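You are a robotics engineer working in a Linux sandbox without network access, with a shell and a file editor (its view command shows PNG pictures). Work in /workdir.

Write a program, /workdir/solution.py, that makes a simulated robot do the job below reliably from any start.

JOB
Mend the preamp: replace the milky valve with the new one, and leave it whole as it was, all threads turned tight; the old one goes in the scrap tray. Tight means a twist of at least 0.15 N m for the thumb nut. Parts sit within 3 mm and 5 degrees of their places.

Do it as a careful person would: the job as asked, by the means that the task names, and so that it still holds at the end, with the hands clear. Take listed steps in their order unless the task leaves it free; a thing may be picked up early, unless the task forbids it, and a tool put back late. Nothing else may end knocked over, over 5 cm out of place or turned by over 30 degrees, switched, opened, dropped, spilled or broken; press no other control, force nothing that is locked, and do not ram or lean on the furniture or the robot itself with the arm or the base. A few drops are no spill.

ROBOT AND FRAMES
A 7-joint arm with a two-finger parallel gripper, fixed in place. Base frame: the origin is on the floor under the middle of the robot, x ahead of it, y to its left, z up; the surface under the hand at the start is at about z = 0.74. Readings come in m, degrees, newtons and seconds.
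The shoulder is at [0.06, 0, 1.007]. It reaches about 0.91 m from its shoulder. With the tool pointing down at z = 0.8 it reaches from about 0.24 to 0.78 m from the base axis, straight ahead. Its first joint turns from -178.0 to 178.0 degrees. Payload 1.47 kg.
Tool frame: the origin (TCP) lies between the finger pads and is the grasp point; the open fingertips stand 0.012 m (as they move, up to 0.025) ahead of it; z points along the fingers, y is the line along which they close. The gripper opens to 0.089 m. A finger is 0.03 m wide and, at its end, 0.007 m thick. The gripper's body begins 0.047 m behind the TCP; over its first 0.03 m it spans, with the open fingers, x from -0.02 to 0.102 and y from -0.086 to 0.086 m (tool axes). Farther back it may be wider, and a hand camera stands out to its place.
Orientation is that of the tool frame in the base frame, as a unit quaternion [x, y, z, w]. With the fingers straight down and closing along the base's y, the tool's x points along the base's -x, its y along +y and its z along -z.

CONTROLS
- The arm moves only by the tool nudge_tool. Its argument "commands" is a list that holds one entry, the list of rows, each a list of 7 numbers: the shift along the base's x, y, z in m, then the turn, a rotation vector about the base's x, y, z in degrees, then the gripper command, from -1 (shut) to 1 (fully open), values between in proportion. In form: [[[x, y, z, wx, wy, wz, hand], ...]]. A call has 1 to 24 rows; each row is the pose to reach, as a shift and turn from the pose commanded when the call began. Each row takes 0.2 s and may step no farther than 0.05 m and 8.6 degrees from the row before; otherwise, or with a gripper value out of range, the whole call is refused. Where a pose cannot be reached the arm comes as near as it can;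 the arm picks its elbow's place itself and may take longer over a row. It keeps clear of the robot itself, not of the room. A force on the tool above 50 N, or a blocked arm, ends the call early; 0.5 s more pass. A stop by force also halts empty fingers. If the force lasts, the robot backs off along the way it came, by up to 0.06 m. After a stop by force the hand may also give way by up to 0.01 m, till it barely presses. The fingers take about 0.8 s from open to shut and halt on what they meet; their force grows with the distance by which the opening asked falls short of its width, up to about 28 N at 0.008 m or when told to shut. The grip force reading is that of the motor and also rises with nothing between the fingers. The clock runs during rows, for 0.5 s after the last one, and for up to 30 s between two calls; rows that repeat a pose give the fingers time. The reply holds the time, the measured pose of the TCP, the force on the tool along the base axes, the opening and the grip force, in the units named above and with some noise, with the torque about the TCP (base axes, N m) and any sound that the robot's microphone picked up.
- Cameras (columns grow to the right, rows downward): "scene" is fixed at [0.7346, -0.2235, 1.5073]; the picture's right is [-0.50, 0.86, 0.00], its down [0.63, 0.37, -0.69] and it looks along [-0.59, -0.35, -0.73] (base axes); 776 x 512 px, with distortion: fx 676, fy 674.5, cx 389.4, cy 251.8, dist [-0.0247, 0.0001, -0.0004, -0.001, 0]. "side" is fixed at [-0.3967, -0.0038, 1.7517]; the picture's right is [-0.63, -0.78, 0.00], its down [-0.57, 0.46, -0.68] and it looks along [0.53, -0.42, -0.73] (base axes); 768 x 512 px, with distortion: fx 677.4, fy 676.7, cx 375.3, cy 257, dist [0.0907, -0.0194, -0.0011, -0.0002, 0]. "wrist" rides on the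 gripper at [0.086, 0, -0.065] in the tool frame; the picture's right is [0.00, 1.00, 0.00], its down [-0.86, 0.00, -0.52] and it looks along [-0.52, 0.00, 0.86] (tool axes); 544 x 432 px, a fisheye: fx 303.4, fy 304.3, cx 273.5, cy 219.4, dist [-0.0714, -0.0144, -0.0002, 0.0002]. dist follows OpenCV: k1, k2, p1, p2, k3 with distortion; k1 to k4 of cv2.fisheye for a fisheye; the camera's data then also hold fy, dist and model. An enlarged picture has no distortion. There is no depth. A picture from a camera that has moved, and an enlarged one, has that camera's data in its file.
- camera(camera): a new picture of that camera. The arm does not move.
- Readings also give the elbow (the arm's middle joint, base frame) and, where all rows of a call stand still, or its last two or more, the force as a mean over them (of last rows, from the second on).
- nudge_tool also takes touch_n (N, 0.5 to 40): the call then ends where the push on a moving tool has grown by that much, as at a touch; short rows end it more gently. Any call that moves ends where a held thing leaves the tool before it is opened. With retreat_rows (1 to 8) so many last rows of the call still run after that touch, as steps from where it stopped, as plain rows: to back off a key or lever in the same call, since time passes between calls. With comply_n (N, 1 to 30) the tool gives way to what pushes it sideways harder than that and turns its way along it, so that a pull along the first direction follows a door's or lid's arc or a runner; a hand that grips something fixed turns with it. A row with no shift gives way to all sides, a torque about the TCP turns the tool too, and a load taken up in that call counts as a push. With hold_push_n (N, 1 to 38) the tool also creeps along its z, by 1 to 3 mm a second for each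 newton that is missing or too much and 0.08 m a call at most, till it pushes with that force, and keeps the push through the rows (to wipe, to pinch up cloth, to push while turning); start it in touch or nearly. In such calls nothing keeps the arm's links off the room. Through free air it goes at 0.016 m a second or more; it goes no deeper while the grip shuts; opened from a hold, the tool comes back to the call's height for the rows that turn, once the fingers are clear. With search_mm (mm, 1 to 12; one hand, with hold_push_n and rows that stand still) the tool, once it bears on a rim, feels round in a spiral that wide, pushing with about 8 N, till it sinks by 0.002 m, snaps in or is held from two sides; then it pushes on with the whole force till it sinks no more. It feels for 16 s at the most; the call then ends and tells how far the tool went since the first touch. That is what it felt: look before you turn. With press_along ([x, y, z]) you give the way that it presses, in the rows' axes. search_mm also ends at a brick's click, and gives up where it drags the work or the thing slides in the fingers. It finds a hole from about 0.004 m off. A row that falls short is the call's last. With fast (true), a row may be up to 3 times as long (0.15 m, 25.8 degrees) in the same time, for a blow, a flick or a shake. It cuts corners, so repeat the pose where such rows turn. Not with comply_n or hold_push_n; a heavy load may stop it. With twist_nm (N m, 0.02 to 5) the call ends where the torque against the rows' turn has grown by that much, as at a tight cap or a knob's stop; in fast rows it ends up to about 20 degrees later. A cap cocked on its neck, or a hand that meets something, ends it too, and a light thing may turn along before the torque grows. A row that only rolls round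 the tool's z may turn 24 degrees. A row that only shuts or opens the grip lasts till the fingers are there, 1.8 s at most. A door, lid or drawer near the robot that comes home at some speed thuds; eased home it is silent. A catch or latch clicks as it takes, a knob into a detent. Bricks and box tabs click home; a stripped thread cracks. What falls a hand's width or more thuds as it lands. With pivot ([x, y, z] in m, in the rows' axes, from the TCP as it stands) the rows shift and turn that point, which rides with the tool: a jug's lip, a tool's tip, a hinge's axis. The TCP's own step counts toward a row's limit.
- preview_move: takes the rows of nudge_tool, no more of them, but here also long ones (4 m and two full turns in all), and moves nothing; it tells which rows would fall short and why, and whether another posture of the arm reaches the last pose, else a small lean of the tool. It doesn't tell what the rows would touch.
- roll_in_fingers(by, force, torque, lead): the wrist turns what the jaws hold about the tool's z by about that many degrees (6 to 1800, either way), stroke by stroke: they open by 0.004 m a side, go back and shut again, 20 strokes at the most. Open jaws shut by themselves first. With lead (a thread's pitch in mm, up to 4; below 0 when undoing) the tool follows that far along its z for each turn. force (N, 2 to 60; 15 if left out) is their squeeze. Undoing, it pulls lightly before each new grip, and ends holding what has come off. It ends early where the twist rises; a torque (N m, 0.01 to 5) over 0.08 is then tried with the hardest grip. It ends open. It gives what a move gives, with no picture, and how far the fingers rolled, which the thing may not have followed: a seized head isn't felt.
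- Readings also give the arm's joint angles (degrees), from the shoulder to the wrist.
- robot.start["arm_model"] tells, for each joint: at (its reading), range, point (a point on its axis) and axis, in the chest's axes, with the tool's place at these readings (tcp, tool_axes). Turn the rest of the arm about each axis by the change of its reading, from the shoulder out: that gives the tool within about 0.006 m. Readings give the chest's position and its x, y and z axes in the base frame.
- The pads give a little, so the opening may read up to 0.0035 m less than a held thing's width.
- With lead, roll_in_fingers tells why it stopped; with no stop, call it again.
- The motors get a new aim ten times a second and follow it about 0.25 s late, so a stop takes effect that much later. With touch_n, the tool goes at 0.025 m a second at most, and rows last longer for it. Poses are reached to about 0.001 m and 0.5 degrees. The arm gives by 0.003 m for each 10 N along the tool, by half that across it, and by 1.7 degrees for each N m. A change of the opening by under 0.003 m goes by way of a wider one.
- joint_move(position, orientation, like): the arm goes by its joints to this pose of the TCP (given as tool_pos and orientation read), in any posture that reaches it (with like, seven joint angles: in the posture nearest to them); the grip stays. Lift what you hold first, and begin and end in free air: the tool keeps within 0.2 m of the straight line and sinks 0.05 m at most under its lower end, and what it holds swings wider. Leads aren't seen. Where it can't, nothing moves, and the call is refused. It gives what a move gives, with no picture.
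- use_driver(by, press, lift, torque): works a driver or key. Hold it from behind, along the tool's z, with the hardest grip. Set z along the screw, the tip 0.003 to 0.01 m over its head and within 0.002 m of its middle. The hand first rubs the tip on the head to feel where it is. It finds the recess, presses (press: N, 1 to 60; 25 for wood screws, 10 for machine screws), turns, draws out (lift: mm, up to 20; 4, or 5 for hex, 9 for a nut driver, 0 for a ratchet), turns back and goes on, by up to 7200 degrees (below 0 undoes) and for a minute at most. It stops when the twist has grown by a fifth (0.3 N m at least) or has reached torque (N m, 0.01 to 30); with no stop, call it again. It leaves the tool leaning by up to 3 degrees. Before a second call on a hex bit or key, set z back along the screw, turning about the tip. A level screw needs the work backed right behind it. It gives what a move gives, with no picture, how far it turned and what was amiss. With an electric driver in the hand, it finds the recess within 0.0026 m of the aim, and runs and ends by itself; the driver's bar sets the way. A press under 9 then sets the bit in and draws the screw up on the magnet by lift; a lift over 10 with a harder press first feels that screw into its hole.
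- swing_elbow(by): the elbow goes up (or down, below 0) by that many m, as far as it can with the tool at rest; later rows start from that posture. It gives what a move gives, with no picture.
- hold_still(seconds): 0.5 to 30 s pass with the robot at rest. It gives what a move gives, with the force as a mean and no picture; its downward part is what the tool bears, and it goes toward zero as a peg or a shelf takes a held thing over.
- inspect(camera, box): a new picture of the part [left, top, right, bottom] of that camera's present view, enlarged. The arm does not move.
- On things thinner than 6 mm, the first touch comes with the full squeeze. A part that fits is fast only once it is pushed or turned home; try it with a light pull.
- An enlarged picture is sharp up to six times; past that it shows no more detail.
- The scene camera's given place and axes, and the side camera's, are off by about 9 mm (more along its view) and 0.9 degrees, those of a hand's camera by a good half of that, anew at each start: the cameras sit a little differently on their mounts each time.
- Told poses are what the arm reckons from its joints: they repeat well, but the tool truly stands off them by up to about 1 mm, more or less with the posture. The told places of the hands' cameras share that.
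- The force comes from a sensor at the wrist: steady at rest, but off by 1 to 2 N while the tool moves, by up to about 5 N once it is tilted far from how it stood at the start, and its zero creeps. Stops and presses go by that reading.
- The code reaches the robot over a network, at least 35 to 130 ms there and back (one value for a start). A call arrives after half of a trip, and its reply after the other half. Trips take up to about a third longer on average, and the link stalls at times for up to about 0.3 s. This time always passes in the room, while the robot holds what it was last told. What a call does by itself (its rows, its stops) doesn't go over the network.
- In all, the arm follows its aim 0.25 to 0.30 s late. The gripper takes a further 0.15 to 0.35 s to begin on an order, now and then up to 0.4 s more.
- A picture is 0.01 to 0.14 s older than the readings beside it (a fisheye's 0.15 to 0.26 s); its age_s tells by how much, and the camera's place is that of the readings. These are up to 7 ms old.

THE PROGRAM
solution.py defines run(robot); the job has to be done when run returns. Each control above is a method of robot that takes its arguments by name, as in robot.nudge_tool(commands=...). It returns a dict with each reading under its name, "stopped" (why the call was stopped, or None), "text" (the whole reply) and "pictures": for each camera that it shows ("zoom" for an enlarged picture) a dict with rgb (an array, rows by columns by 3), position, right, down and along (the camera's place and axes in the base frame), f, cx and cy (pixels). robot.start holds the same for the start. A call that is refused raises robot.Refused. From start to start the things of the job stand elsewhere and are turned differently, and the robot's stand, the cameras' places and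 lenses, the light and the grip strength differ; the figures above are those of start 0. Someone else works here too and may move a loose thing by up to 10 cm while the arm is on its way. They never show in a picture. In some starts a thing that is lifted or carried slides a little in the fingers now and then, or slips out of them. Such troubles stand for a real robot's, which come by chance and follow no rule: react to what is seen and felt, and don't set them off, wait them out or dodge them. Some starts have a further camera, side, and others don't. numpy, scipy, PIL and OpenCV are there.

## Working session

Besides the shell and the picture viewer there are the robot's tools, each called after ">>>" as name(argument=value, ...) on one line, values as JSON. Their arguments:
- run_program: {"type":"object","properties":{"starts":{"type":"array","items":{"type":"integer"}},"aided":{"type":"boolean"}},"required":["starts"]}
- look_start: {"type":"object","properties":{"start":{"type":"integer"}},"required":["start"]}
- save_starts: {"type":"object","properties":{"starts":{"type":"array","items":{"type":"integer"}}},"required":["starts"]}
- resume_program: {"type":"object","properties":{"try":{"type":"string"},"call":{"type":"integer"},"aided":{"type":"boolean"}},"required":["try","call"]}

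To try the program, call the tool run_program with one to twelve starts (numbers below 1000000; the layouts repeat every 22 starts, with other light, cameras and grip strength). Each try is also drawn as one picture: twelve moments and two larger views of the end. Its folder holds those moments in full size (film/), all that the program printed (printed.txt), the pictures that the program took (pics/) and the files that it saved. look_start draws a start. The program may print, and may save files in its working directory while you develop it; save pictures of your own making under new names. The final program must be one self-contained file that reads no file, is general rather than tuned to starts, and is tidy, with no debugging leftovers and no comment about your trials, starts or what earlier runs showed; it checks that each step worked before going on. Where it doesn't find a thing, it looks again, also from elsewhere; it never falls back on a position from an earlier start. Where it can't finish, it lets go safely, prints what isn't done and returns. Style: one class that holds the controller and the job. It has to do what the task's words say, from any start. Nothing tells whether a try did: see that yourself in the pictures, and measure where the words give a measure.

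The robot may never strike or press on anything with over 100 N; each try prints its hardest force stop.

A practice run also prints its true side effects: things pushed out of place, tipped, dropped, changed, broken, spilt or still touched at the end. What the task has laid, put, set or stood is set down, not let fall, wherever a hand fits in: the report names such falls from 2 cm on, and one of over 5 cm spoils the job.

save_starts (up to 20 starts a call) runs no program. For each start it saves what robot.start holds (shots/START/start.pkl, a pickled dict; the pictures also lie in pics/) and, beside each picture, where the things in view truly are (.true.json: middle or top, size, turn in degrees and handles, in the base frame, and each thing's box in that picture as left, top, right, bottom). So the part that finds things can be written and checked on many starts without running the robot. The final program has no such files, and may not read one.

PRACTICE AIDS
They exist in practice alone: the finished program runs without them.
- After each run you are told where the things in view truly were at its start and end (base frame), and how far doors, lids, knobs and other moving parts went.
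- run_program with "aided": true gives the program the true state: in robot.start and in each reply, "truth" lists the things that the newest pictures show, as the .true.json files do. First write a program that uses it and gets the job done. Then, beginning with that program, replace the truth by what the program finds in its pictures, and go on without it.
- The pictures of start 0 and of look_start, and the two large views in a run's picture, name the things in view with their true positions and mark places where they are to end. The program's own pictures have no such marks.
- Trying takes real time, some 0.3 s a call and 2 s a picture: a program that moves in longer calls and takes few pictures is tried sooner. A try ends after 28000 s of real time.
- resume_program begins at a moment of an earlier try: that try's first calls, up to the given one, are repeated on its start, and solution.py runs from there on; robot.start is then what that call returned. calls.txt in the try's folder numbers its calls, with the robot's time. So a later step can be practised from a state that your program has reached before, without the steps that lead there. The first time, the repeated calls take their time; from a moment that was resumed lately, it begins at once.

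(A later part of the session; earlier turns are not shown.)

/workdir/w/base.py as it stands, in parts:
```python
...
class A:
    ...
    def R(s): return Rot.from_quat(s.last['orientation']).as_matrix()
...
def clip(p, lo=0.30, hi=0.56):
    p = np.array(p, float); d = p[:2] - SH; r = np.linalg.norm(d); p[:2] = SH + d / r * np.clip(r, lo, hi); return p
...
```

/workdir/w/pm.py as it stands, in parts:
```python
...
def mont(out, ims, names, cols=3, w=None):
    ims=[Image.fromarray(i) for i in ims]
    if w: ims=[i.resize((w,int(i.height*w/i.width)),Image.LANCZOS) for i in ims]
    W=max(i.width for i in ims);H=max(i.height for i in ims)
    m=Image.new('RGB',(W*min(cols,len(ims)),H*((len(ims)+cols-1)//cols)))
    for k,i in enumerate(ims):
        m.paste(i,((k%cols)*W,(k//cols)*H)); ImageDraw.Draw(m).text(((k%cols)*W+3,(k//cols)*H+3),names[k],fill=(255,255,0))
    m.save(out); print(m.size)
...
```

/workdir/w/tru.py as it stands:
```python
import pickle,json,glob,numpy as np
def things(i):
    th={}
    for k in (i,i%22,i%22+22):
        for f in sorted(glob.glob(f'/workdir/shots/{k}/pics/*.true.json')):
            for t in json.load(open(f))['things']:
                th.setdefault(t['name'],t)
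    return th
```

View /workdir/w/m.png

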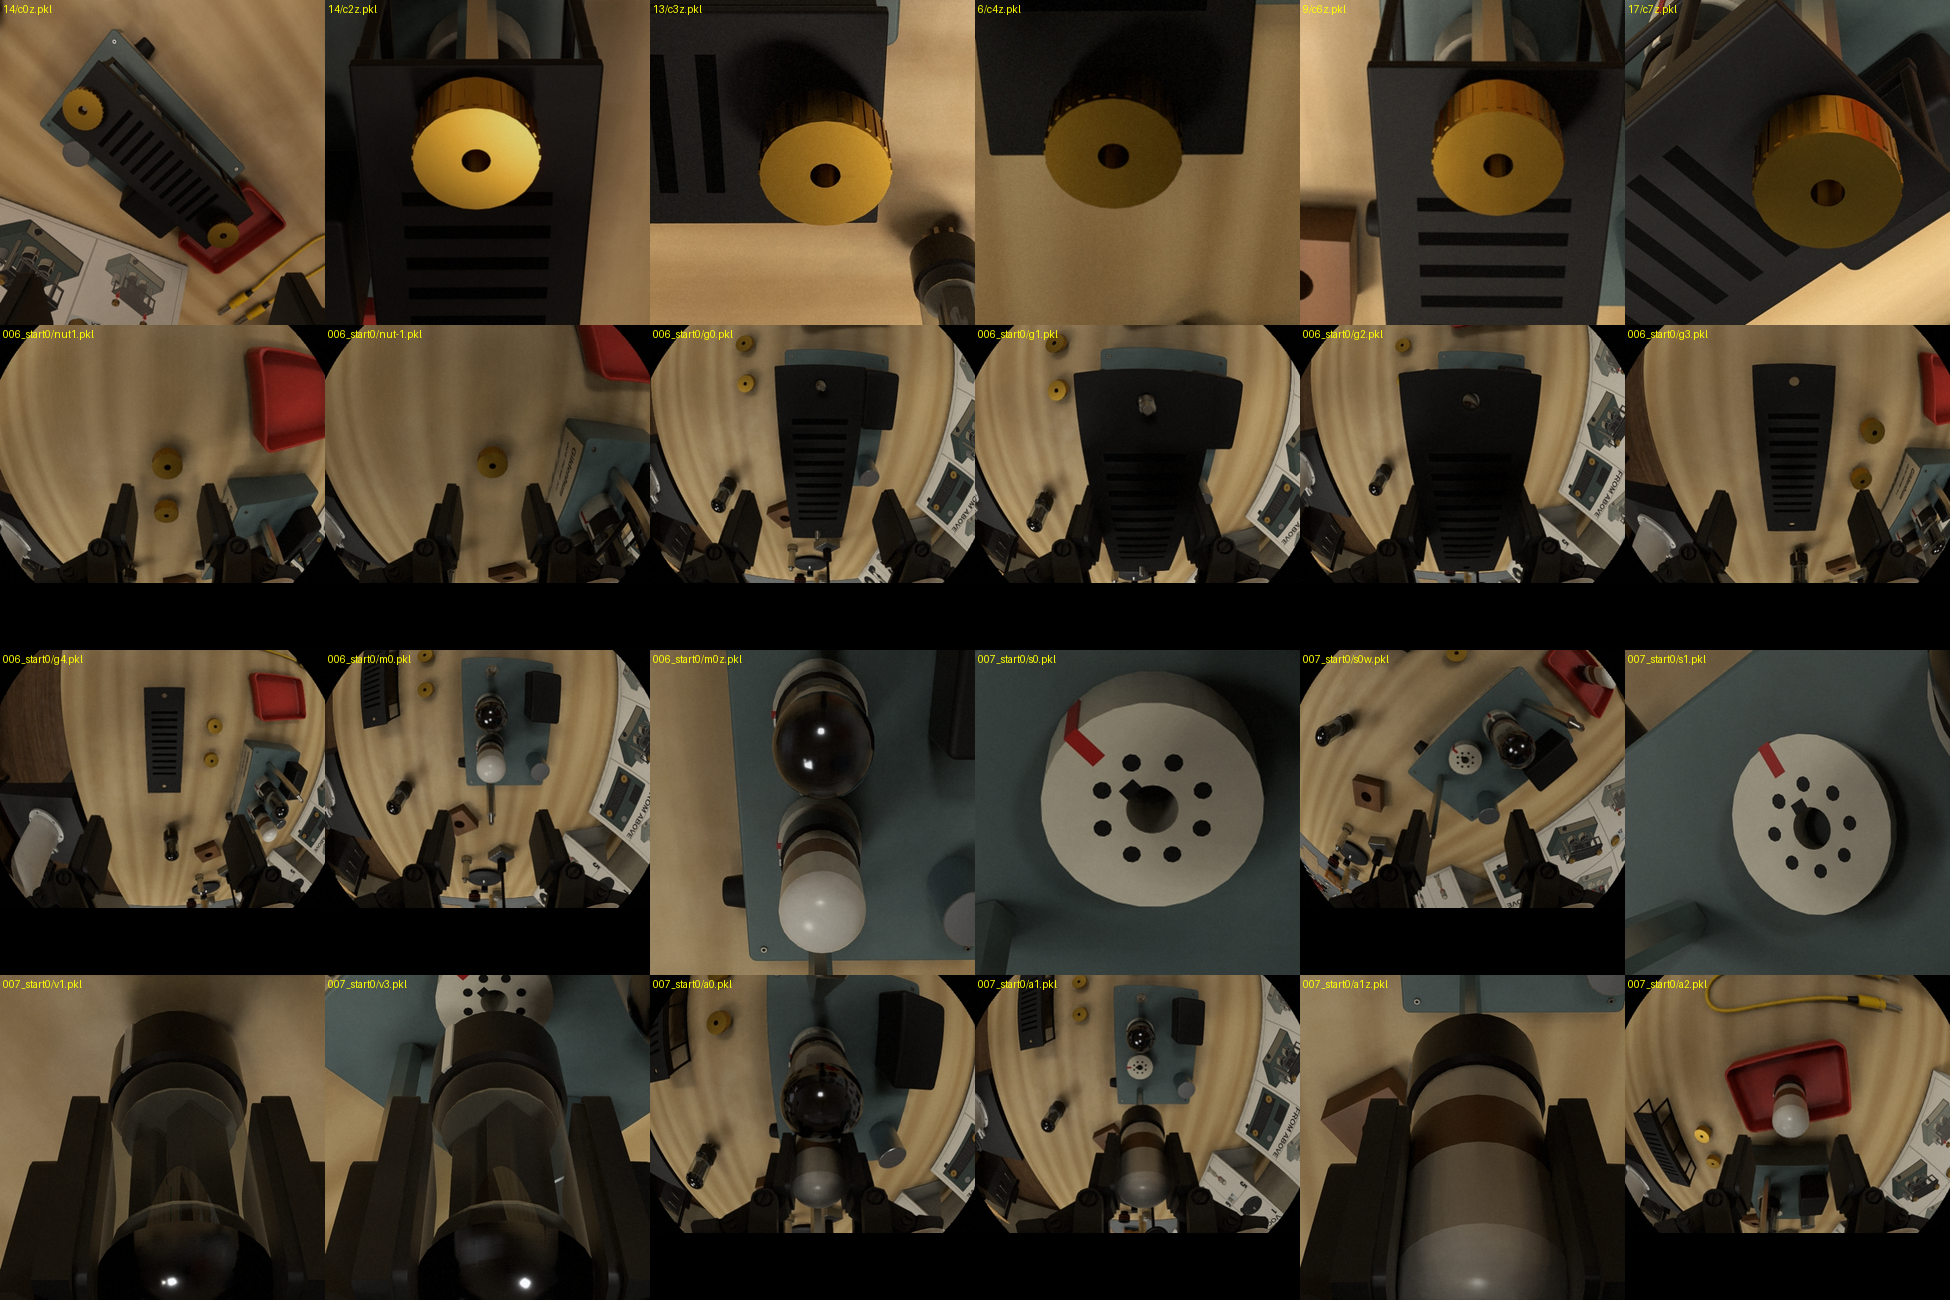

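```bash
cd /workdir; cat > w/ds.py <<'E'
import pickle, numpy as np, sys
sys.path.insert(0,'/workdir/w')
from tru import things
from scipy.spatial.transform import Rotation as Rot
def load(i,n): return pickle.load(open(f'/workdir/d/{i}/{n}.pkl','rb'))
def truth(i):
    th={}
    for n in ['o%d'%k for k in range(12)]:
        for t in load(i,n)[2]:
            if t['name']=='scrap tray' and 'top' in t: continue
            th.setdefault(t['name'],t)
    return th
E
python3 - <<'E'
import sys; sys.path.insert(0,'w')
from ds import *
p,r,t=load(0,'o1'); print({k:(v if k!='rgb' else v.shape) for k,v in p.items()})
p,r,t=load(0,'c2z'); print({k:(v if k!='rgb' else v.shape) for k,v in p.items()})
print(r['orientation'], r['tool_pos'])
th=truth(0)
for k,v in th.items(): print(k,{a:b for a,b in v.items() if a not in('name','box')})
s=pickle.load(open('shots/0/start.pkl','rb')); print(s.keys()); print(s['arm_model']); print({k:(v if k!='rgb' else v.shape) for k,v in s['pictures']['scene'].items()})
for i in range(22):
    s=pickle.load(open(f'shots/{i}/start.pkl','rb')); g=truth(i)['valve guard']
    d=Rot.from_euler('z',-g['yaw'],degrees=True).apply(np.array(s['tool_pos'])-[*g['centre'][:2],0]); print(i,np.round(d,2),end='; ')
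E
```

```text
{'position': array([ 0.3149, -0.4851,  1.1639]), 'right': array([-1.0e-04, -1.0e+00,  4.3e-03]), 'down': array([-0.8551,  0.0022,  0.5185]), 'along': array([-0.5185, -0.0036, -0.8551]), 'f': 303.4, 'cx': 273.5, 'cy': 219.4, 'fy': 304.3, 'dist': array([-0.0714, -0.0144, -0.0002,  0.0002]), 'model': 'fisheye', 'age_s': 0.202, 'rgb': (432, 544, 3)}
{'position': array([ 0.04  , -0.5062,  1.014 ]), 'right': array([-4.6e-03,  1.0e+00,  4.0e-04]), 'down': array([0.8553, 0.0037, 0.518 ]), 'along': array([ 0.518 ,  0.0028, -0.8553]), 'f': 1300.9, 'cx': 278.8, 'cy': 122.0, 'age_s': 0.207, 'rgb': (544, 544, 3)}
[-0.002, 1.0, 0.0, 0.0] [0.1269, -0.5061, 0.9499]
valve guard {'centre': [0.195, -0.506, 0.859], 'size': [0.16, 0.052, 0.049], 'yaw': -180.0, 'tilt': 0, 'foot_top_z': [0.835, 0.884]}
thumb nut {'centre': [0.263, -0.506, 0.892], 'size': [0.025, 0.024, 0.016], 'yaw': -180.0, 'tilt': 0, 'foot_top_z': [0.884, 0.9]}
valve {'centre': [0.221, -0.506, 0.828], 'size': [0.032, 0.031, 0.085], 'yaw': -180.0, 'tilt': 0, 'foot_top_z': [0.786, 0.871]}
new valve {'centre': [0.077, -0.345, 0.782], 'size': [0.032, 0.031, 0.085], 'yaw': 108.0, 'tilt': 0, 'foot_top_z': [0.74, 0.825]}
milky valve {'centre': [0.169, -0.506, 0.828], 'size': [0.032, 0.031, 0.085], 'yaw': -180.0, 'tilt': 0, 'foot_top_z': [0.786, 0.871]}
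scrap tray {'centre': [0.385, -0.537, 0.754], 'size': [0.085, 0.125, 0.028], 'yaw': -167.0, 'tilt': 0, 'foot_top_z': [0.74, 0.768]}
yellow synth lead {'centre': [0.501, -0.515, 0.743], 'corners': [[0.513, -0.449, 0.742], [0.48, -0.451, 0.742], [0.486, -0.598, 0.747], [0.528, -0.595, 0.747]], 'top_z': 0.747}
red power switch {'centre': [0.622, -0.641, 0.856], 'handles': [[0.622, -0.65, 0.861]], 'moves': 'turns', 'axis': [1.0, 0.0, 0.0], 'pivot': [0.622, -0.642, 0.854], 'now': -14.0, 'shut_open': [-14.0, 14.0]}
yellow synth plug {'centre': [0.488, -0.633, 0.747], 'size': [0.014, 0.013, 0.076], 'yaw': -176.0, 'tilt': 90, 'foot_top_z': [0.74, 0.753]}
valve preamp {'centre': [0.195, -0.53, 0.817], 'size': [0.19, 0.12, 0.154], 'yaw': -180.0, 'tilt': 0, 'foot_top_z': [0.74, 0.894]}
desktop synth cutoff knob {'centre': [0.678, -0.666, 0.86], 'handles': [[0.678, -0.666, 0.862]], 'moves': 'turns', 'axis': [0.0, 0.0, -1.0], 'pivot': [0.678, -0.666, 0.852], 'now': 75.0, 'shut_open': [-140.0, 140.0]}
green synth lead {'centre': [0.69, -0.484, 0.743], 'corners': [[0.77, -0.461, 0.747], [0.624, -0.47, 0.742], [0.625, -0.503, 0.742], [0.772, -0.503, 0.747]], 'top_z': 0.747}
preamp gain knob {'centre': [0.131, -0.463, 0.764], 'handles': [[0.131, -0.462, 0.764]], 'moves': 'turns', 'axis': [0.0, -1.0, 0.0], 'pivot': [0.131, -0.47, 0.764], 'now': -140.0, 'shut_open': [-140.0, 140.0]}
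pop shield {'centre': [-0.13, -0.535, 0.869], 'size': [0.016, 0.084, 0.243], 'yaw': -130.0, 'tilt': 0, 'foot_top_z': [0.748, 0.991]}
valve holder {'centre': [-0.007, -0.445, 0.751], 'size': [0.056, 0.056, 0.022], 'yaw': -149.0, 'tilt': 0, 'foot_top_z': [0.74, 0.762]}
leaflet {'centre': [0.205, -0.843, 0.873], 'size': [0.42, 0.193, 0.265], 'yaw': 178.0, 'tilt': 0, 'foot_top_z': [0.74, 1.005]}
stand stem {'centre': [-0.16, -0.445, 0.78], 'size': [0.028, 0.028, 0.081], 'yaw': 180.0, 'tilt': 0, 'foot_top_z': [0.74, 0.821]}
shield holder {'centre': [-0.13, -0.535, 0.752], 'size': [0.048, 0.048, 0.024], 'yaw': -130.0, 'tilt': 0, 'foot_top_z': [0.74, 0.764]}
stand base {'centre': [-0.278, -0.49, 0.758], 'size': [0.126, 0.11, 0.036], 'yaw': -180.0, 'tilt': 0, 'foot_top_z': [0.74, 0.776]}
dict_keys(['stopped', 'text', 'clock', 'tool_pos', 'orientation', 'ft_force', 'moment', 'opening', 'grip_force', 'joint angles', 'elbow', 'chest position', 'chest axes', 'pictures', 'arm_model'])
{'at': [-24.76, -11.55, -19.2, 97.56, -3.78, 93.37, 136.21], 'range': [[-175.0, 175.0], [-116.0, 118.0], [-175.0, 175.0], [-3.0, 181.0], [-175.0, 175.0], [-95.0, 178.0], [-175.0, 175.0]], 'point': [[0.06, 0.0, 0.0], [0.06, 0.0, 0.0], [0.0067, 0.0246, 0.2871], [0.0436, -0.0114, 0.297], [0.2835, -0.2487, 0.3943], [0.2835, -0.2487, 0.3943], [0.3383, -0.3013, 0.2973]], 'axis': [[0.0, 0.0, 1.0], [0.4189, 0.908, 0.0], [-0.1819, 0.0839, 0.9797], [0.6881, 0.7226, 0.0659], [0.7202, -0.6912, 0.0587], [0.6924, 0.7215, 0.0001], [0.0, 0.0002, -1.0]], 'slides': [False, False, False, False, False, False, False], 'tcp': [0.3383, -0.3013, 0.1475], 'tool_axes': [[-1.0, 0.0005, 0.0], [0.0005, 1.0, 0.0002], [0.0, 0.0002, -1.0]]}
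{'position': array([ 0.7346, -0.2235,  1.5073]), 'right': array([-0.5039,  0.8638,  0.    ]), 'down': array([ 0.6289,  0.3669, -0.6855]), 'along': array([-0.5921, -0.3454, -0.7281]), 'f': 676.0, 'cx': 389.4, 'cy': 251.8, 'fy': 674.5, 'dist': array([-0.0247,  0.0001, -0.0004, -0.001 ,  0.    ]), 'model': 'radial', 'age_s': 0.094, 'rgb': (512, 776, 3)}
0 [-0.14 -0.2   1.15]; 1 [ 0.13 -0.15  1.12]; 2 [-0.12 -0.31  1.08]; 3 [-0.03 -0.27  1.15]; 4 [ 0.19 -0.1   1.15]; 5 [ 0.04 -0.26  1.07]; 6 [ 0.31 -0.28  1.16]; 7 [-0.11 -0.48  1.1 ]; 8 [-0.19 -0.1   1.09]; 9 [-0.1  -0.18  1.14]; 10 [-0.01 -0.19  1.07]; 11 [ 0.35 -0.26  1.12]; 12 [ 0.19 -0.04  1.13]; 13 [ 0.25 -0.09  1.08]; 14 [-0.3  -0.35  1.06]; 15 [-0.15 -0.16  1.15]; 16 [ 0.12 -0.11  1.11]; 17 [-0.01 -0.31  1.16]; 18 [-0.21 -0.35  1.07]; 19 [-0.05 -0.32  1.16]; 20 [-0.08 -0.22  1.12]; 21 [-0.07 -0.32  1.14]; 
```

```bash
cd /workdir; cat > w/v0.py <<'E'
import numpy as np, cv2
from scipy.spatial.transform import Rotation as Rot
def rz(d): return Rot.from_euler('z', d, degrees=True).as_matrix()
def project(pic, pts, fix=None):
    axes = np.stack([pic['right'], pic['down'], pic['along']], 1)
    d = (np.asarray(pts, float) - pic['position']) @ axes
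    if fix is not None: d = (d - fix[:3]) @ Rot.from_rotvec(fix[3:]).as_matrix()
    x, y, z = d[..., 0], d[..., 1], d[..., 2]
    k = pic.get('dist', np.zeros(5))
    if pic.get('model') == 'fisheye':
        r = np.hypot(x, y) + 1e-12; t = np.arctan2(r, z); t2 = t * t
        s = np.where(t < 1.2, t * (1 + t2 * (k[0] + t2 * (k[1] + t2 * (k[2] + t2 * k[3])))), 9) / r
        x, y = x * s, y * s
    else:
        z = np.maximum(z, 1e-6); x, y = x / z, y / z; r2 = np.minimum(x * x + y * y, 1)
        s = 1 + r2 * (k[0] + r2 * k[1]); x, y = x * s, y * s
    return np.stack([pic['cx'] + pic['f'] * x, pic['cy'] + pic.get('fy', pic['f']) * y], -1)
def sample(img, uv, fill=0):
    m = uv.reshape(-1, uv.shape[-2], 2).astype(np.float32) if uv.ndim > 2 else uv[None].astype(np.float32)
    o = cv2.remap(img, m, None, cv2.INTER_LINEAR, borderValue=(fill,) * 4)
    return o.reshape(uv.shape[:-1] + img.shape[2:])
def logc(rgb, blur=1.0):
    f = np.log(cv2.GaussianBlur(rgb.astype(np.float32), (0, 0), blur) + 4)
    return np.dstack([f[..., 0] - f[..., 1], f[..., 2] - f[..., 1], f.mean(2)])
E
cat > w/cs.py <<'E'
import sys; sys.path.insert(0,'w')
from ds import *; from v0 import *
from PIL import Image, ImageDraw
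rng=np.random.default_rng(0)
S={}
for i in range(22):
    th=truth(i); g=th['valve guard']; G=np.array([*g['centre'][:2],0]); R=rz(g['yaw']); L=lambda p: G+np.array(p)@R.T
    refs=[]
    for n in ['o1','o2','o8','o9','o5','o6','c0','c1','c5']:
        p=load(i,n)[0]; c=logc(p['rgb'])
        w=c[(c[...,0]>0.05)&(c[...,0]<0.5)&(c[...,1]<-0.2)&(c[...,1]>-0.9)&(c[...,2]>np.percentile(c[...,2],45))]; ref=np.median(w,0); refs.append(ref)
        def add(k,P):
            uv=project(p,P); ok=(uv[:,0]>60)&(uv[:,0]<484)&(uv[:,1]>5)&(uv[:,1]<280)
            if ok.any(): S.setdefault(k,[]).append(sample(c,uv[ok])-ref)
        U=lambda a,b,n=40: rng.uniform(a,b,(n,3))
        add('bench',L(U([-.3,-.24,.74],[-.17,-.15,.74])))
        if n in('o1','o8'):
            add('teal',L(U([-.02,.045,.786],[.03,.075,.786])))
        add('guard',L(U([-.04,-.01,.884],[.04,.01,.884])))
        for s in(-1,1):
            a=rng.uniform(0,6.3,20); add('nut',L(np.c_[s*.068+.006*np.cos(a),.006*np.sin(a),0*a+.9]))
        h=th['valve holder']; a=rng.uniform(0,6.3,20)
        if n in('o2','o8','o6'): add('holder',np.array([*h['centre'][:2],.762])+np.c_[.019*np.cos(a),.019*np.sin(a),0*a])
        if n in('o9','o5'): add('tray',np.array(th['scrap tray']['centre'])+U([-.01,-.01,0],[.01,.01,0]))
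        if n in('o8','o6','o1'): add('valve',np.array(th['new valve']['centre'])+U([-.003,-.003,0],[.003,.003,0.003]))
    refs=np.array(refs); print(i,refs.mean(0).round(2),refs.std(0).round(3),end=' | ')
print()
col=dict(bench=(200,160,100),teal=(0,160,160),guard=(0,0,0),nut=(255,220,0),holder=(140,60,20),tray=(255,0,0),valve=(120,0,255))
im=Image.new('RGB',(1600,800),'white'); d=ImageDraw.Draw(im)
for k,v in S.items():
    v=np.vstack(v); print(k,len(v),[np.percentile(v[:,j],[2,10,50,90,98]).round(2).tolist() for j in range(3)])
    for q in v[:3000]:
        x,y=400+q[0]*400,400-q[1]*400; d.ellipse([x-1,y-1,x+1,y+1],fill=col[k])
        x,y=1400+q[2]*200,400-q[1]*400; d.ellipse([x-1,y-1,x+1,y+1],fill=col[k])
im.save('w/m.png')
E
python3 w/cs.py
```

```text
0 [ 0.18 -0.37  4.71] [0.003 0.007 0.039] | 1 [ 0.21 -0.37  4.69] [0.004 0.007 0.037] | 2 [ 0.23 -0.4   4.67] [0.004 0.007 0.046] | 3 [ 0.22 -0.45  4.62] [0.005 0.008 0.07 ] | 4 [ 0.21 -0.38  4.77] [0.005 0.007 0.064] | 5 [ 0.21 -0.4   4.62] [0.004 0.008 0.065] | 6 [ 0.21 -0.45  4.58] [0.003 0.006 0.067] | 7 [ 0.23 -0.45  4.74] [0.003 0.004 0.033] | 8 [ 0.23 -0.42  4.87] [0.002 0.005 0.043] | 9 [ 0.21 -0.4   4.99] [0.005 0.012 0.064] | 10 [ 0.18 -0.4   4.87] [0.002 0.005 0.051] | 11 [ 0.2  -0.4   4.89] [0.005 0.011 0.042] | 12 [ 0.23 -0.45  4.72] [0.004 0.005 0.045] | 13 [ 0.22 -0.39  4.9 ] [0.005 0.007 0.053] | 14 [ 0.24 -0.41  4.7 ] [0.002 0.004 0.051] | 15 [ 0.15 -0.32  4.83] [0.004 0.007 0.035] | 16 [ 0.19 -0.43  4.75] [0.005 0.008 0.047] | 17 [ 0.18 -0.36  5.11] [0.001 0.007 0.051] | 18 [ 0.25 -0.44  4.72] [0.008 0.01  0.071] | 19 [ 0.21 -0.41  4.71] [0.002 0.004 0.033] | 20 [ 0.18 -0.4   4.92] [0.002 0.004 0.037] | 21 [ 0.17 -0.33  4.89] [0.002 0.006 0.037] | 
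bench 4029 [[-0.02, -0.01, 0.01, 0.03, 0.04], [-0.07, -0.05, -0.01, 0.02, 0.04], [-0.21, -0.15, -0.04, 0.07, 0.12]]
teal 1760 [[-0.34, -0.31, -0.27, -0.13, -0.05], [0.13, 0.27, 0.31, 0.33, 0.35], [-2.63, -1.71, -1.16, -0.58, -0.31]]
guard 7081 [[-0.2, -0.17, -0.14, -0.1, -0.06], [0.22, 0.26, 0.31, 0.34, 0.37], [-2.52, -2.16, -1.53, -1.13, -0.92]]
nut 5646 [[-0.18, 0.03, 0.1, 0.16, 0.25], [-1.17, -0.94, -0.74, -0.35, 0.1], [-1.89, -1.34, -0.59, 0.01, 0.48]]
valve 2443 [[-0.16, -0.13, -0.05, 0.0, 0.1], [-0.1, -0.0, 0.11, 0.29, 0.36], [-2.07, -1.77, -1.26, -0.79, -0.56]]
holder 1298 [[0.05, 0.07, 0.12, 0.18, 0.2], [-0.1, -0.04, 0.06, 0.13, 0.17], [-1.14, -0.77, -0.51, -0.36, -0.23]]
tray 1760 [[0.62, 0.67, 0.78, 0.86, 0.98], [0.17, 0.2, 0.23, 0.26, 0.28], [-0.92, -0.73, -0.57, -0.47, -0.43]]
```

View /workdir/w/m.png

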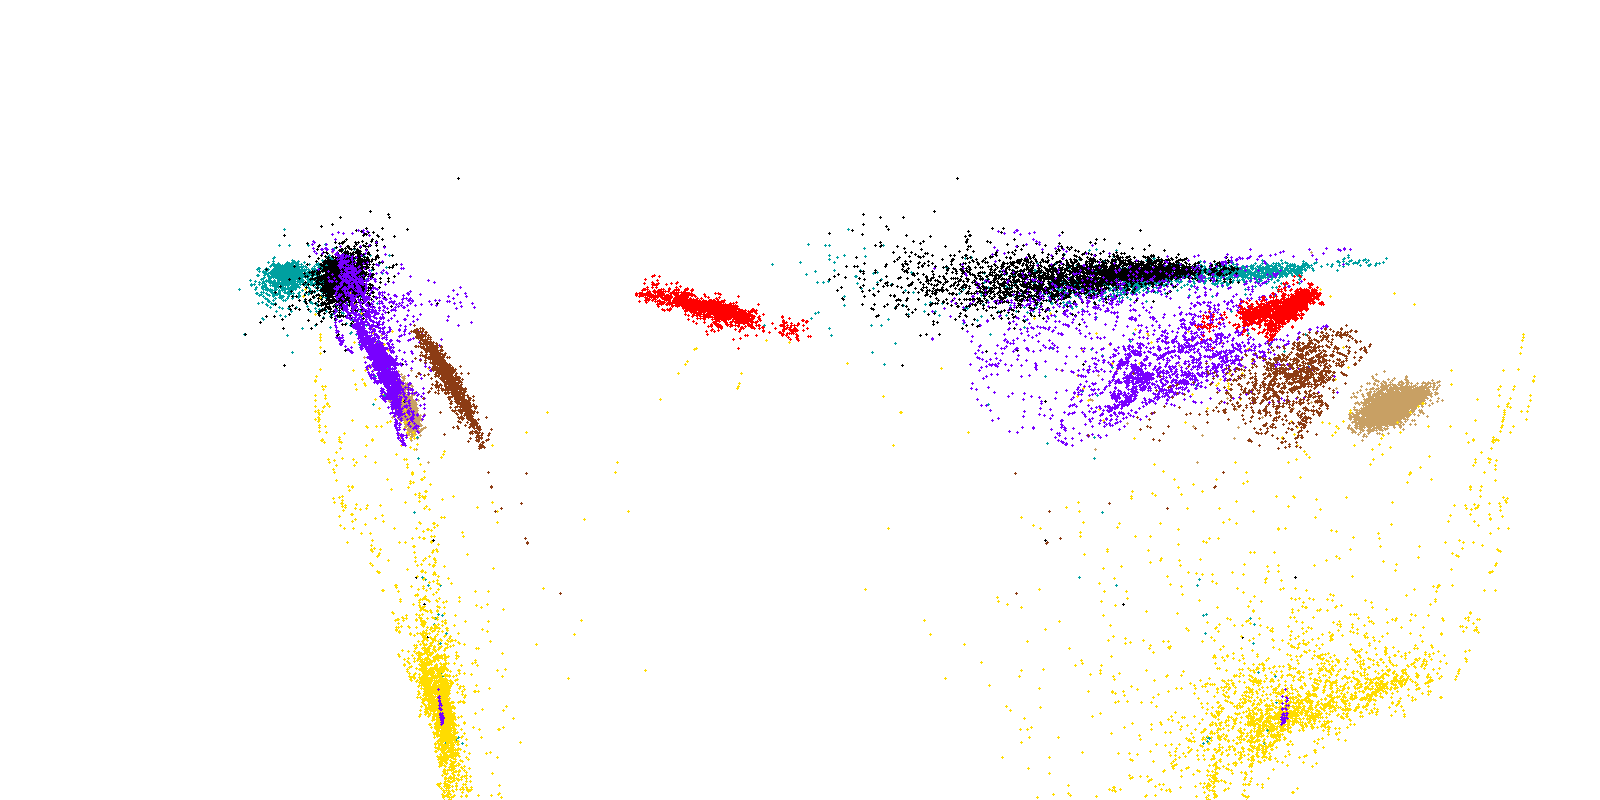

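```bash
cd /workdir; cat > w/v1.py <<'E'
from v0 import *
from scipy.optimize import least_squares
def bench_colour(rgb):
    c=logc(rgb); w=c[(c[...,0]>0.05)&(c[...,0]<0.5)&(c[...,1]<-0.2)&(c[...,1]>-0.9)&(c[...,2]>np.percentile(c[...,2],45))]
    return np.median(w,0)
def prep(pic, ref=None):
    pic=dict(pic); ref=bench_colour(pic['rgb']) if ref is None else ref
    f=cv2.GaussianBlur(pic['rgb'].astype(np.float32),(0,0),0.7)
    f=f/np.exp([ref[0],0,ref[1]]).astype(np.float32)
    pic['lin']=f; pic['ref']=ref
    return pic
DARK=np.array([1,1,1])/3; BRASS=np.array([-.5,-.5,1]); 
def circle(c,r,n=24,a0=0,a1=360):
    a=np.radians(np.linspace(a0,a1,n,endpoint=False)); d=np.c_[np.cos(a),np.sin(a),0*a]
    return np.array(c)+r*d, np.c_[-d[:,1],d[:,0],0*a], d
def find(view,P,T,O,W,reach,fix):
    uv=project(view,P,fix); t=project(view,P+1e-4*T,fix)-uv; o=project(view,P+1e-4*O,fix)-uv
    n=np.c_[t[:,1],-t[:,0]]; n/=np.linalg.norm(n,axis=1,keepdims=True)+1e-12; n*=np.sign((n*o).sum(1))[:,None]
    px=view['f']/np.linalg.norm(P.mean(0)-view['position']); m=int(np.ceil(max(2,reach*px)*2))
    s=np.arange(-m-1,m+2)*0.5
    prof=(sample(view['lin'],uv[:,None]+s[None,:,None]*n[:,None],np.nan)*W[:,None]).sum(2)
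    g=np.nan_to_num(prof[:,2:]-prof[:,:-2]); s=s[1:-1]
    k=np.argmax(g*np.exp(-0.5*(s/s[-1])**2),1); i=np.arange(len(k)); ok=(k>0)&(k<len(s)-1); k=np.clip(k,1,len(s)-2)
    for _ in range(2): k=np.clip(k+np.argmax(np.c_[g[i,k-1],g[i,k],g[i,k+1]],1)-1,1,len(s)-2)
    a,b,c=g[i,k-1],g[i,k],g[i,k+1]
    off=s[k]+0.5*np.clip(0.5*(a-c)/np.minimum(a-2*b+c,-1e-6),-1,1)
    w=ok*np.clip((b-1)/3,0,1)
    return uv+off[:,None]*n,n/px,w
def fit(views,model,x0,sig,reaches,fix=None,cal=False):
    x0=np.array(x0,float); sig=np.array(sig,float); x=x0.copy()
    for reach in reaches:
        fx=lambda x: x[-6:] if cal else fix
        E=[find(v,*model(x,v),reach,fx(x)) for v in views]
        sc=max(reach/4,1.5e-4)
        def res(x): return np.concatenate([((project(v,model(x,v)[0],fx(x))-q)*n).sum(1) for v,(q,n,w) in zip(views,E)])
        w=np.concatenate([e[2] for e in E])
        for it in range(4):
            r=res(x); J=np.stack([(res(x+d)-r)/1e-3 for d in np.diag(sig)*1e-3],1)
            ww=w/(1+(r/sc)**2)/sc**2
            x=x-sig*np.linalg.solve(J.T@(J*ww[:,None])+np.eye(len(x)),J.T@(ww*r)+(x-x0)/sig)
    r=res(x)
    return x,np.mean(w*(np.abs(r)<4e-4)),np.sqrt(np.average(np.minimum(r**2,1.6e-7),weights=w+1e-9))
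def nut_edges(c,view,rh=0.0026,ro=0.0121):
    P,T,O=circle(c,rh,24); P2,T2,O2=circle(c,ro,24,*(np.degrees(np.arctan2(*(c-view['position'])[1::-1])).round(-1)+np.array([-80,80])))
    return np.r_[P,P2],np.r_[T,T2],np.r_[O,O2],np.r_[[DARK]*24,[BRASS]*24]
def ortho(view,c,z,half,res,yaw,fix=None,key='rgb'):
    xs=np.arange(-half[0],half[0]+1e-9,res); ys=np.arange(half[1],-half[1]-1e-9,-res); X,Y=np.meshgrid(xs,ys)
    P=np.dstack([X,Y,0*X])@rz(yaw).T+[c[0],c[1],z]
    return sample(view[key],project(view,P,fix))
E
cat > w/t1.py <<'E'
import sys,time; sys.path.insert(0,'w')
from ds import *; from v1 import *
out={}
for i in range(22):
    th=truth(i); g=th['valve guard']; G=np.array(g['centre'][:2]); yaw=g['yaw']
    V=[prep(load(i,f'c{k}')[0]) for k in range(8)]
    Z=[prep(load(i,f'c{k}z')[0],V[k]['ref']) for k in range(8)]
    def model(x,v):
        parts=[nut_edges(np.array([x[0],x[1],0.9])+s*x[3]*np.array([np.cos(x[2]),np.sin(x[2]),0]),v,x[4],x[5]) for s in(-1,1)]
        return [np.concatenate(p) for p in zip(*parts)]
    x0=[*G,np.radians(yaw),0.068,0.0026,0.0121,0,0,0,0,0,0]; sig=[.01,.01,.05,1e-4,1e-3,1e-3,.005,.005,.005,.01,.01,.01]
    t=time.time()
    def m0(x,v):
        a=model(x,v); k=np.r_[24:48,72:96]; return [q[k] for q in a]
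    s0=np.array(sig); s0[3:6]=1e-6
    x,q,e=fit(V,m0,x0,s0,[.008,.005,.003],cal=True)
    x,q,e=fit(V,model,x,sig,[.002,.001,.0006],cal=True)
    z,qz,ez=fit(Z,model,x,sig,[.001,.0006,.0004],cal=True)
    f=lambda x:f"{((x[:2]-G)*1e3).round(1)} {np.degrees(x[2])-yaw:.2f} {(x[3:6]*1e3).round(2)} t{(x[6:9]*1e3).round(1)} w{np.degrees(x[9:]).round(2)}"
    print(i,f(x),f'q{q:.2f} e{e*1e3:.2f}'); 
    if i<6: print('   ',f(z),f'q{qz:.2f} e{ez*1e3:.2f}',round(time.time()-t,1))
    out[i]=x
pickle.dump(out,open('w/cal.pkl','wb'))
E
python3 w/t1.py
```

```text
0 [-0.5 -0.1] -0.03 [67.94  2.65 12.12] t[-3.  -0.1  7.1] w[-0.2   0.16 -0.02] q0.75 e0.22
    [-0.4 -0. ] 0.02 [68.03  2.8  12.17] t[-3.3 -0.7  7. ] w[-0.3   0.18 -0.01] q0.67 e0.15 0.8
1 [0.8 0.8] -0.01 [67.81  2.68 12.1 ] t[ 0.2 -1.1 16.5] w[0.11 0.23 0.25] q0.74 e0.21
    [0.8 0.8] 0.00 [67.85  2.8  12.12] t[-0.2 -1.7 16.4] w[0.03 0.27 0.31] q0.66 e0.16 0.8
2 [-0.2  0.1] 0.04 [67.91  2.6  12.1 ] t[ 1.8  0.9 -4.1] w[-0.65  0.39  0.41] q0.68 e0.25
    [-0.2  0.1] 0.08 [67.99  2.76 12.22] t[ 0.9  0.6 -4.2] w[-0.63  0.58  0.42] q0.65 e0.19 0.8
3 [-0.3  0.8] 0.09 [67.91  2.51 12.08] t[ 1.5  2.1 -7.1] w[-0.73 -0.01  0.22] q0.77 e0.21
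    [-0.3  0.7] 0.06 [67.86  2.73 12.18] t[ 1.2  1.8 -6.8] w[-0.73 -0.02  0.24] q0.65 e0.17 0.9
4 [ 0.3 -0.2] 0.01 [67.87  2.43 12.15] t[-0.4 -1.  -4.3] w[-0.07 -0.1  -0.18] q0.70 e0.25
    [ 0.3 -0.2] -0.02 [67.96  2.74 12.29] t[-0.4 -1.3 -4.3] w[-0.08 -0.18 -0.15] q0.65 e0.17 0.9
5 [-0.7  0.4] -0.23 [67.95  2.61 12.08] t[-2.3 -3.9  5.9] w[-0.58 -0.34  0.09] q0.65 e0.26
    [-0.5  0.5] 0.03 [68.06  2.78 12.19] t[-4.  -4.4  5.9] w[-0.62  0.15  0.03] q0.61 e0.19 0.9
6 [0. 1.] 0.03 [67.99  2.53 12.28] t[4.7 0.4 2.9] w[-0.02 -0.23 -0.06] q0.67 e0.26
7 [-0.4  0.2] 0.03 [67.87  2.56 12.11] t[ 3.5 -1.1  4.5] w[ 0.19  0.91 -0.3 ] q0.73 e0.24
8 [ 0.5 -0.2] 0.03 [67.92  2.51 12.11] t[ 1.7 -1.5  8.5] w[ 0.27  0.55 -0.32] q0.72 e0.23
9 [ 0.4 -0.1] 0.01 [67.94  2.49 12.18] t[-4.7 -0.6 -4. ] w[ 0.16 -0.55 -0.5 ] q0.70 e0.25
10 [1.1 0.2] -0.00 [68.02  2.59 12.09] t[ 2.9 -2.5  0.5] w[-0.38 -0.53  0.3 ] q0.77 e0.20
11 [-0.   0.4] -0.02 [67.75  2.44 12.13] t[1.2 4.2 2. ] w[ 0.18 -0.34 -0.2 ] q0.71 e0.24
12 [-0.3 -0.1] -0.05 [67.79  2.55 12.1 ] t[ 4.3  1.5 -0.3] w[ 0.03 -0.45 -0.18] q0.69 e0.25
13 [-0.1  0.5] -0.10 [67.87  2.61 11.97] t[-2.  -2.2 -2.4] w[0.33 0.13 0.13] q0.75 e0.22
14 [ 0.4 -0.5] 0.04 [68.04  2.57 12.11] t[ 1.7 -2.1 -8.4] w[-0.41  0.13 -0.14] q0.76 e0.21
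15 [0.4 1. ] 0.07 [67.97  2.64 12.13] t[-2.6 -6.1 -8.1] w[-0.16  0.32 -0.36] q0.76 e0.20
16 [0.  0.3] 0.13 [67.92  2.64 12.08] t[-0.4 -4.6 -1.5] w[ 0.04 -0.07 -0.2 ] q0.73 e0.23
17 [ 0.6 -0. ] -0.13 [67.96  2.64 12.18] t[-5.9 -2.1 12.9] w[0.81 0.34 0.26] q0.76 e0.21
18 [-0.   0.3] -0.04 [67.93  2.67 12.19] t[-1.5  2.8  9.6] w[-0.01 -0.16  0.75] q0.66 e0.26
19 [-0.6 -0.4] 0.11 [68.02  2.61 12.08] t[ 2.8 -5.1 -5.8] w[-0.18  0.11  0.2 ] q0.75 e0.21
20 [-0.8 -0.3] -0.13 [67.86  2.64 12.11] t[1.2 0.4 5.1] w[ 0.15 -0.35  0.08] q0.72 e0.23
21 [ 0.1 -0.3] -0.01 [68.03  2.64 12.09] t[ -0.9  -5.8 -12.1] w[-0.25 -0.27 -0.3 ] q0.77 e0.19
```

```bash
cd /workdir; cat > w/t2.py <<'E'
import sys,time; sys.path.insert(0,'w')
from ds import *; from v1 import *; from pm import mont
cal=pickle.load(open('w/cal.pkl','rb')); ims=[];nm=[]
for i in (1,14):
    x=cal[i]; fix=x[6:]
    for k in (1,2,3,4,6,7):
        V=prep(load(i,f'c{k}')[0]); Z=prep(load(i,f'c{k}z')[0],V['ref']); s=1 if k<5 else -1
        c=np.array([x[0],x[1],0.9])+s*x[3]*np.array([np.cos(x[2]),np.sin(x[2]),0])
        o=ortho(Z,c,0.9,(0.016,0.016),0.0001,0,fix).copy()
        for r in(26,121): cv2.circle(o,(160,160),r,(0,255,255),1)
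        ims.append(o); nm.append(f'{i} c{k}z')
# guard and chassis
fix=cal[0][6:]; x=cal[0]
mont('w/m.png',ims,nm,6,None)
def grid(o,half,res,step=0.01):
    o=np.clip(255*(o/255.)**0.6,0,255).astype(np.uint8)
    for v in np.arange(-1,1,step):
        u=int(round((v+half[0])/res)); w=int(round((half[1]-v)/res))
        cv2.line(o,(u,0),(u,8),(255,255,0),1); cv2.line(o,(0,w),(8,w),(255,255,0),1)
    return o
R=lambda n:prep(pickle.load(open(n,'rb'))[0])
ims=[grid(ortho(prep(load(0,'c1')[0]),x,0.884,(0.11,0.1),0.00025,np.degrees(x[2]),fix),(0.11,0.1),0.00025),
 grid(ortho(R('runs/007_start0/a1.pkl'),x,0.786,(0.11,0.1),0.00025,np.degrees(x[2]),fix),(0.11,0.1),0.00025)]
mont('w/m2.png',ims,['guard','chassis'],2,None)
E
python3 w/t2.py
```

```text
(1926, 642)
(1762, 801)
```

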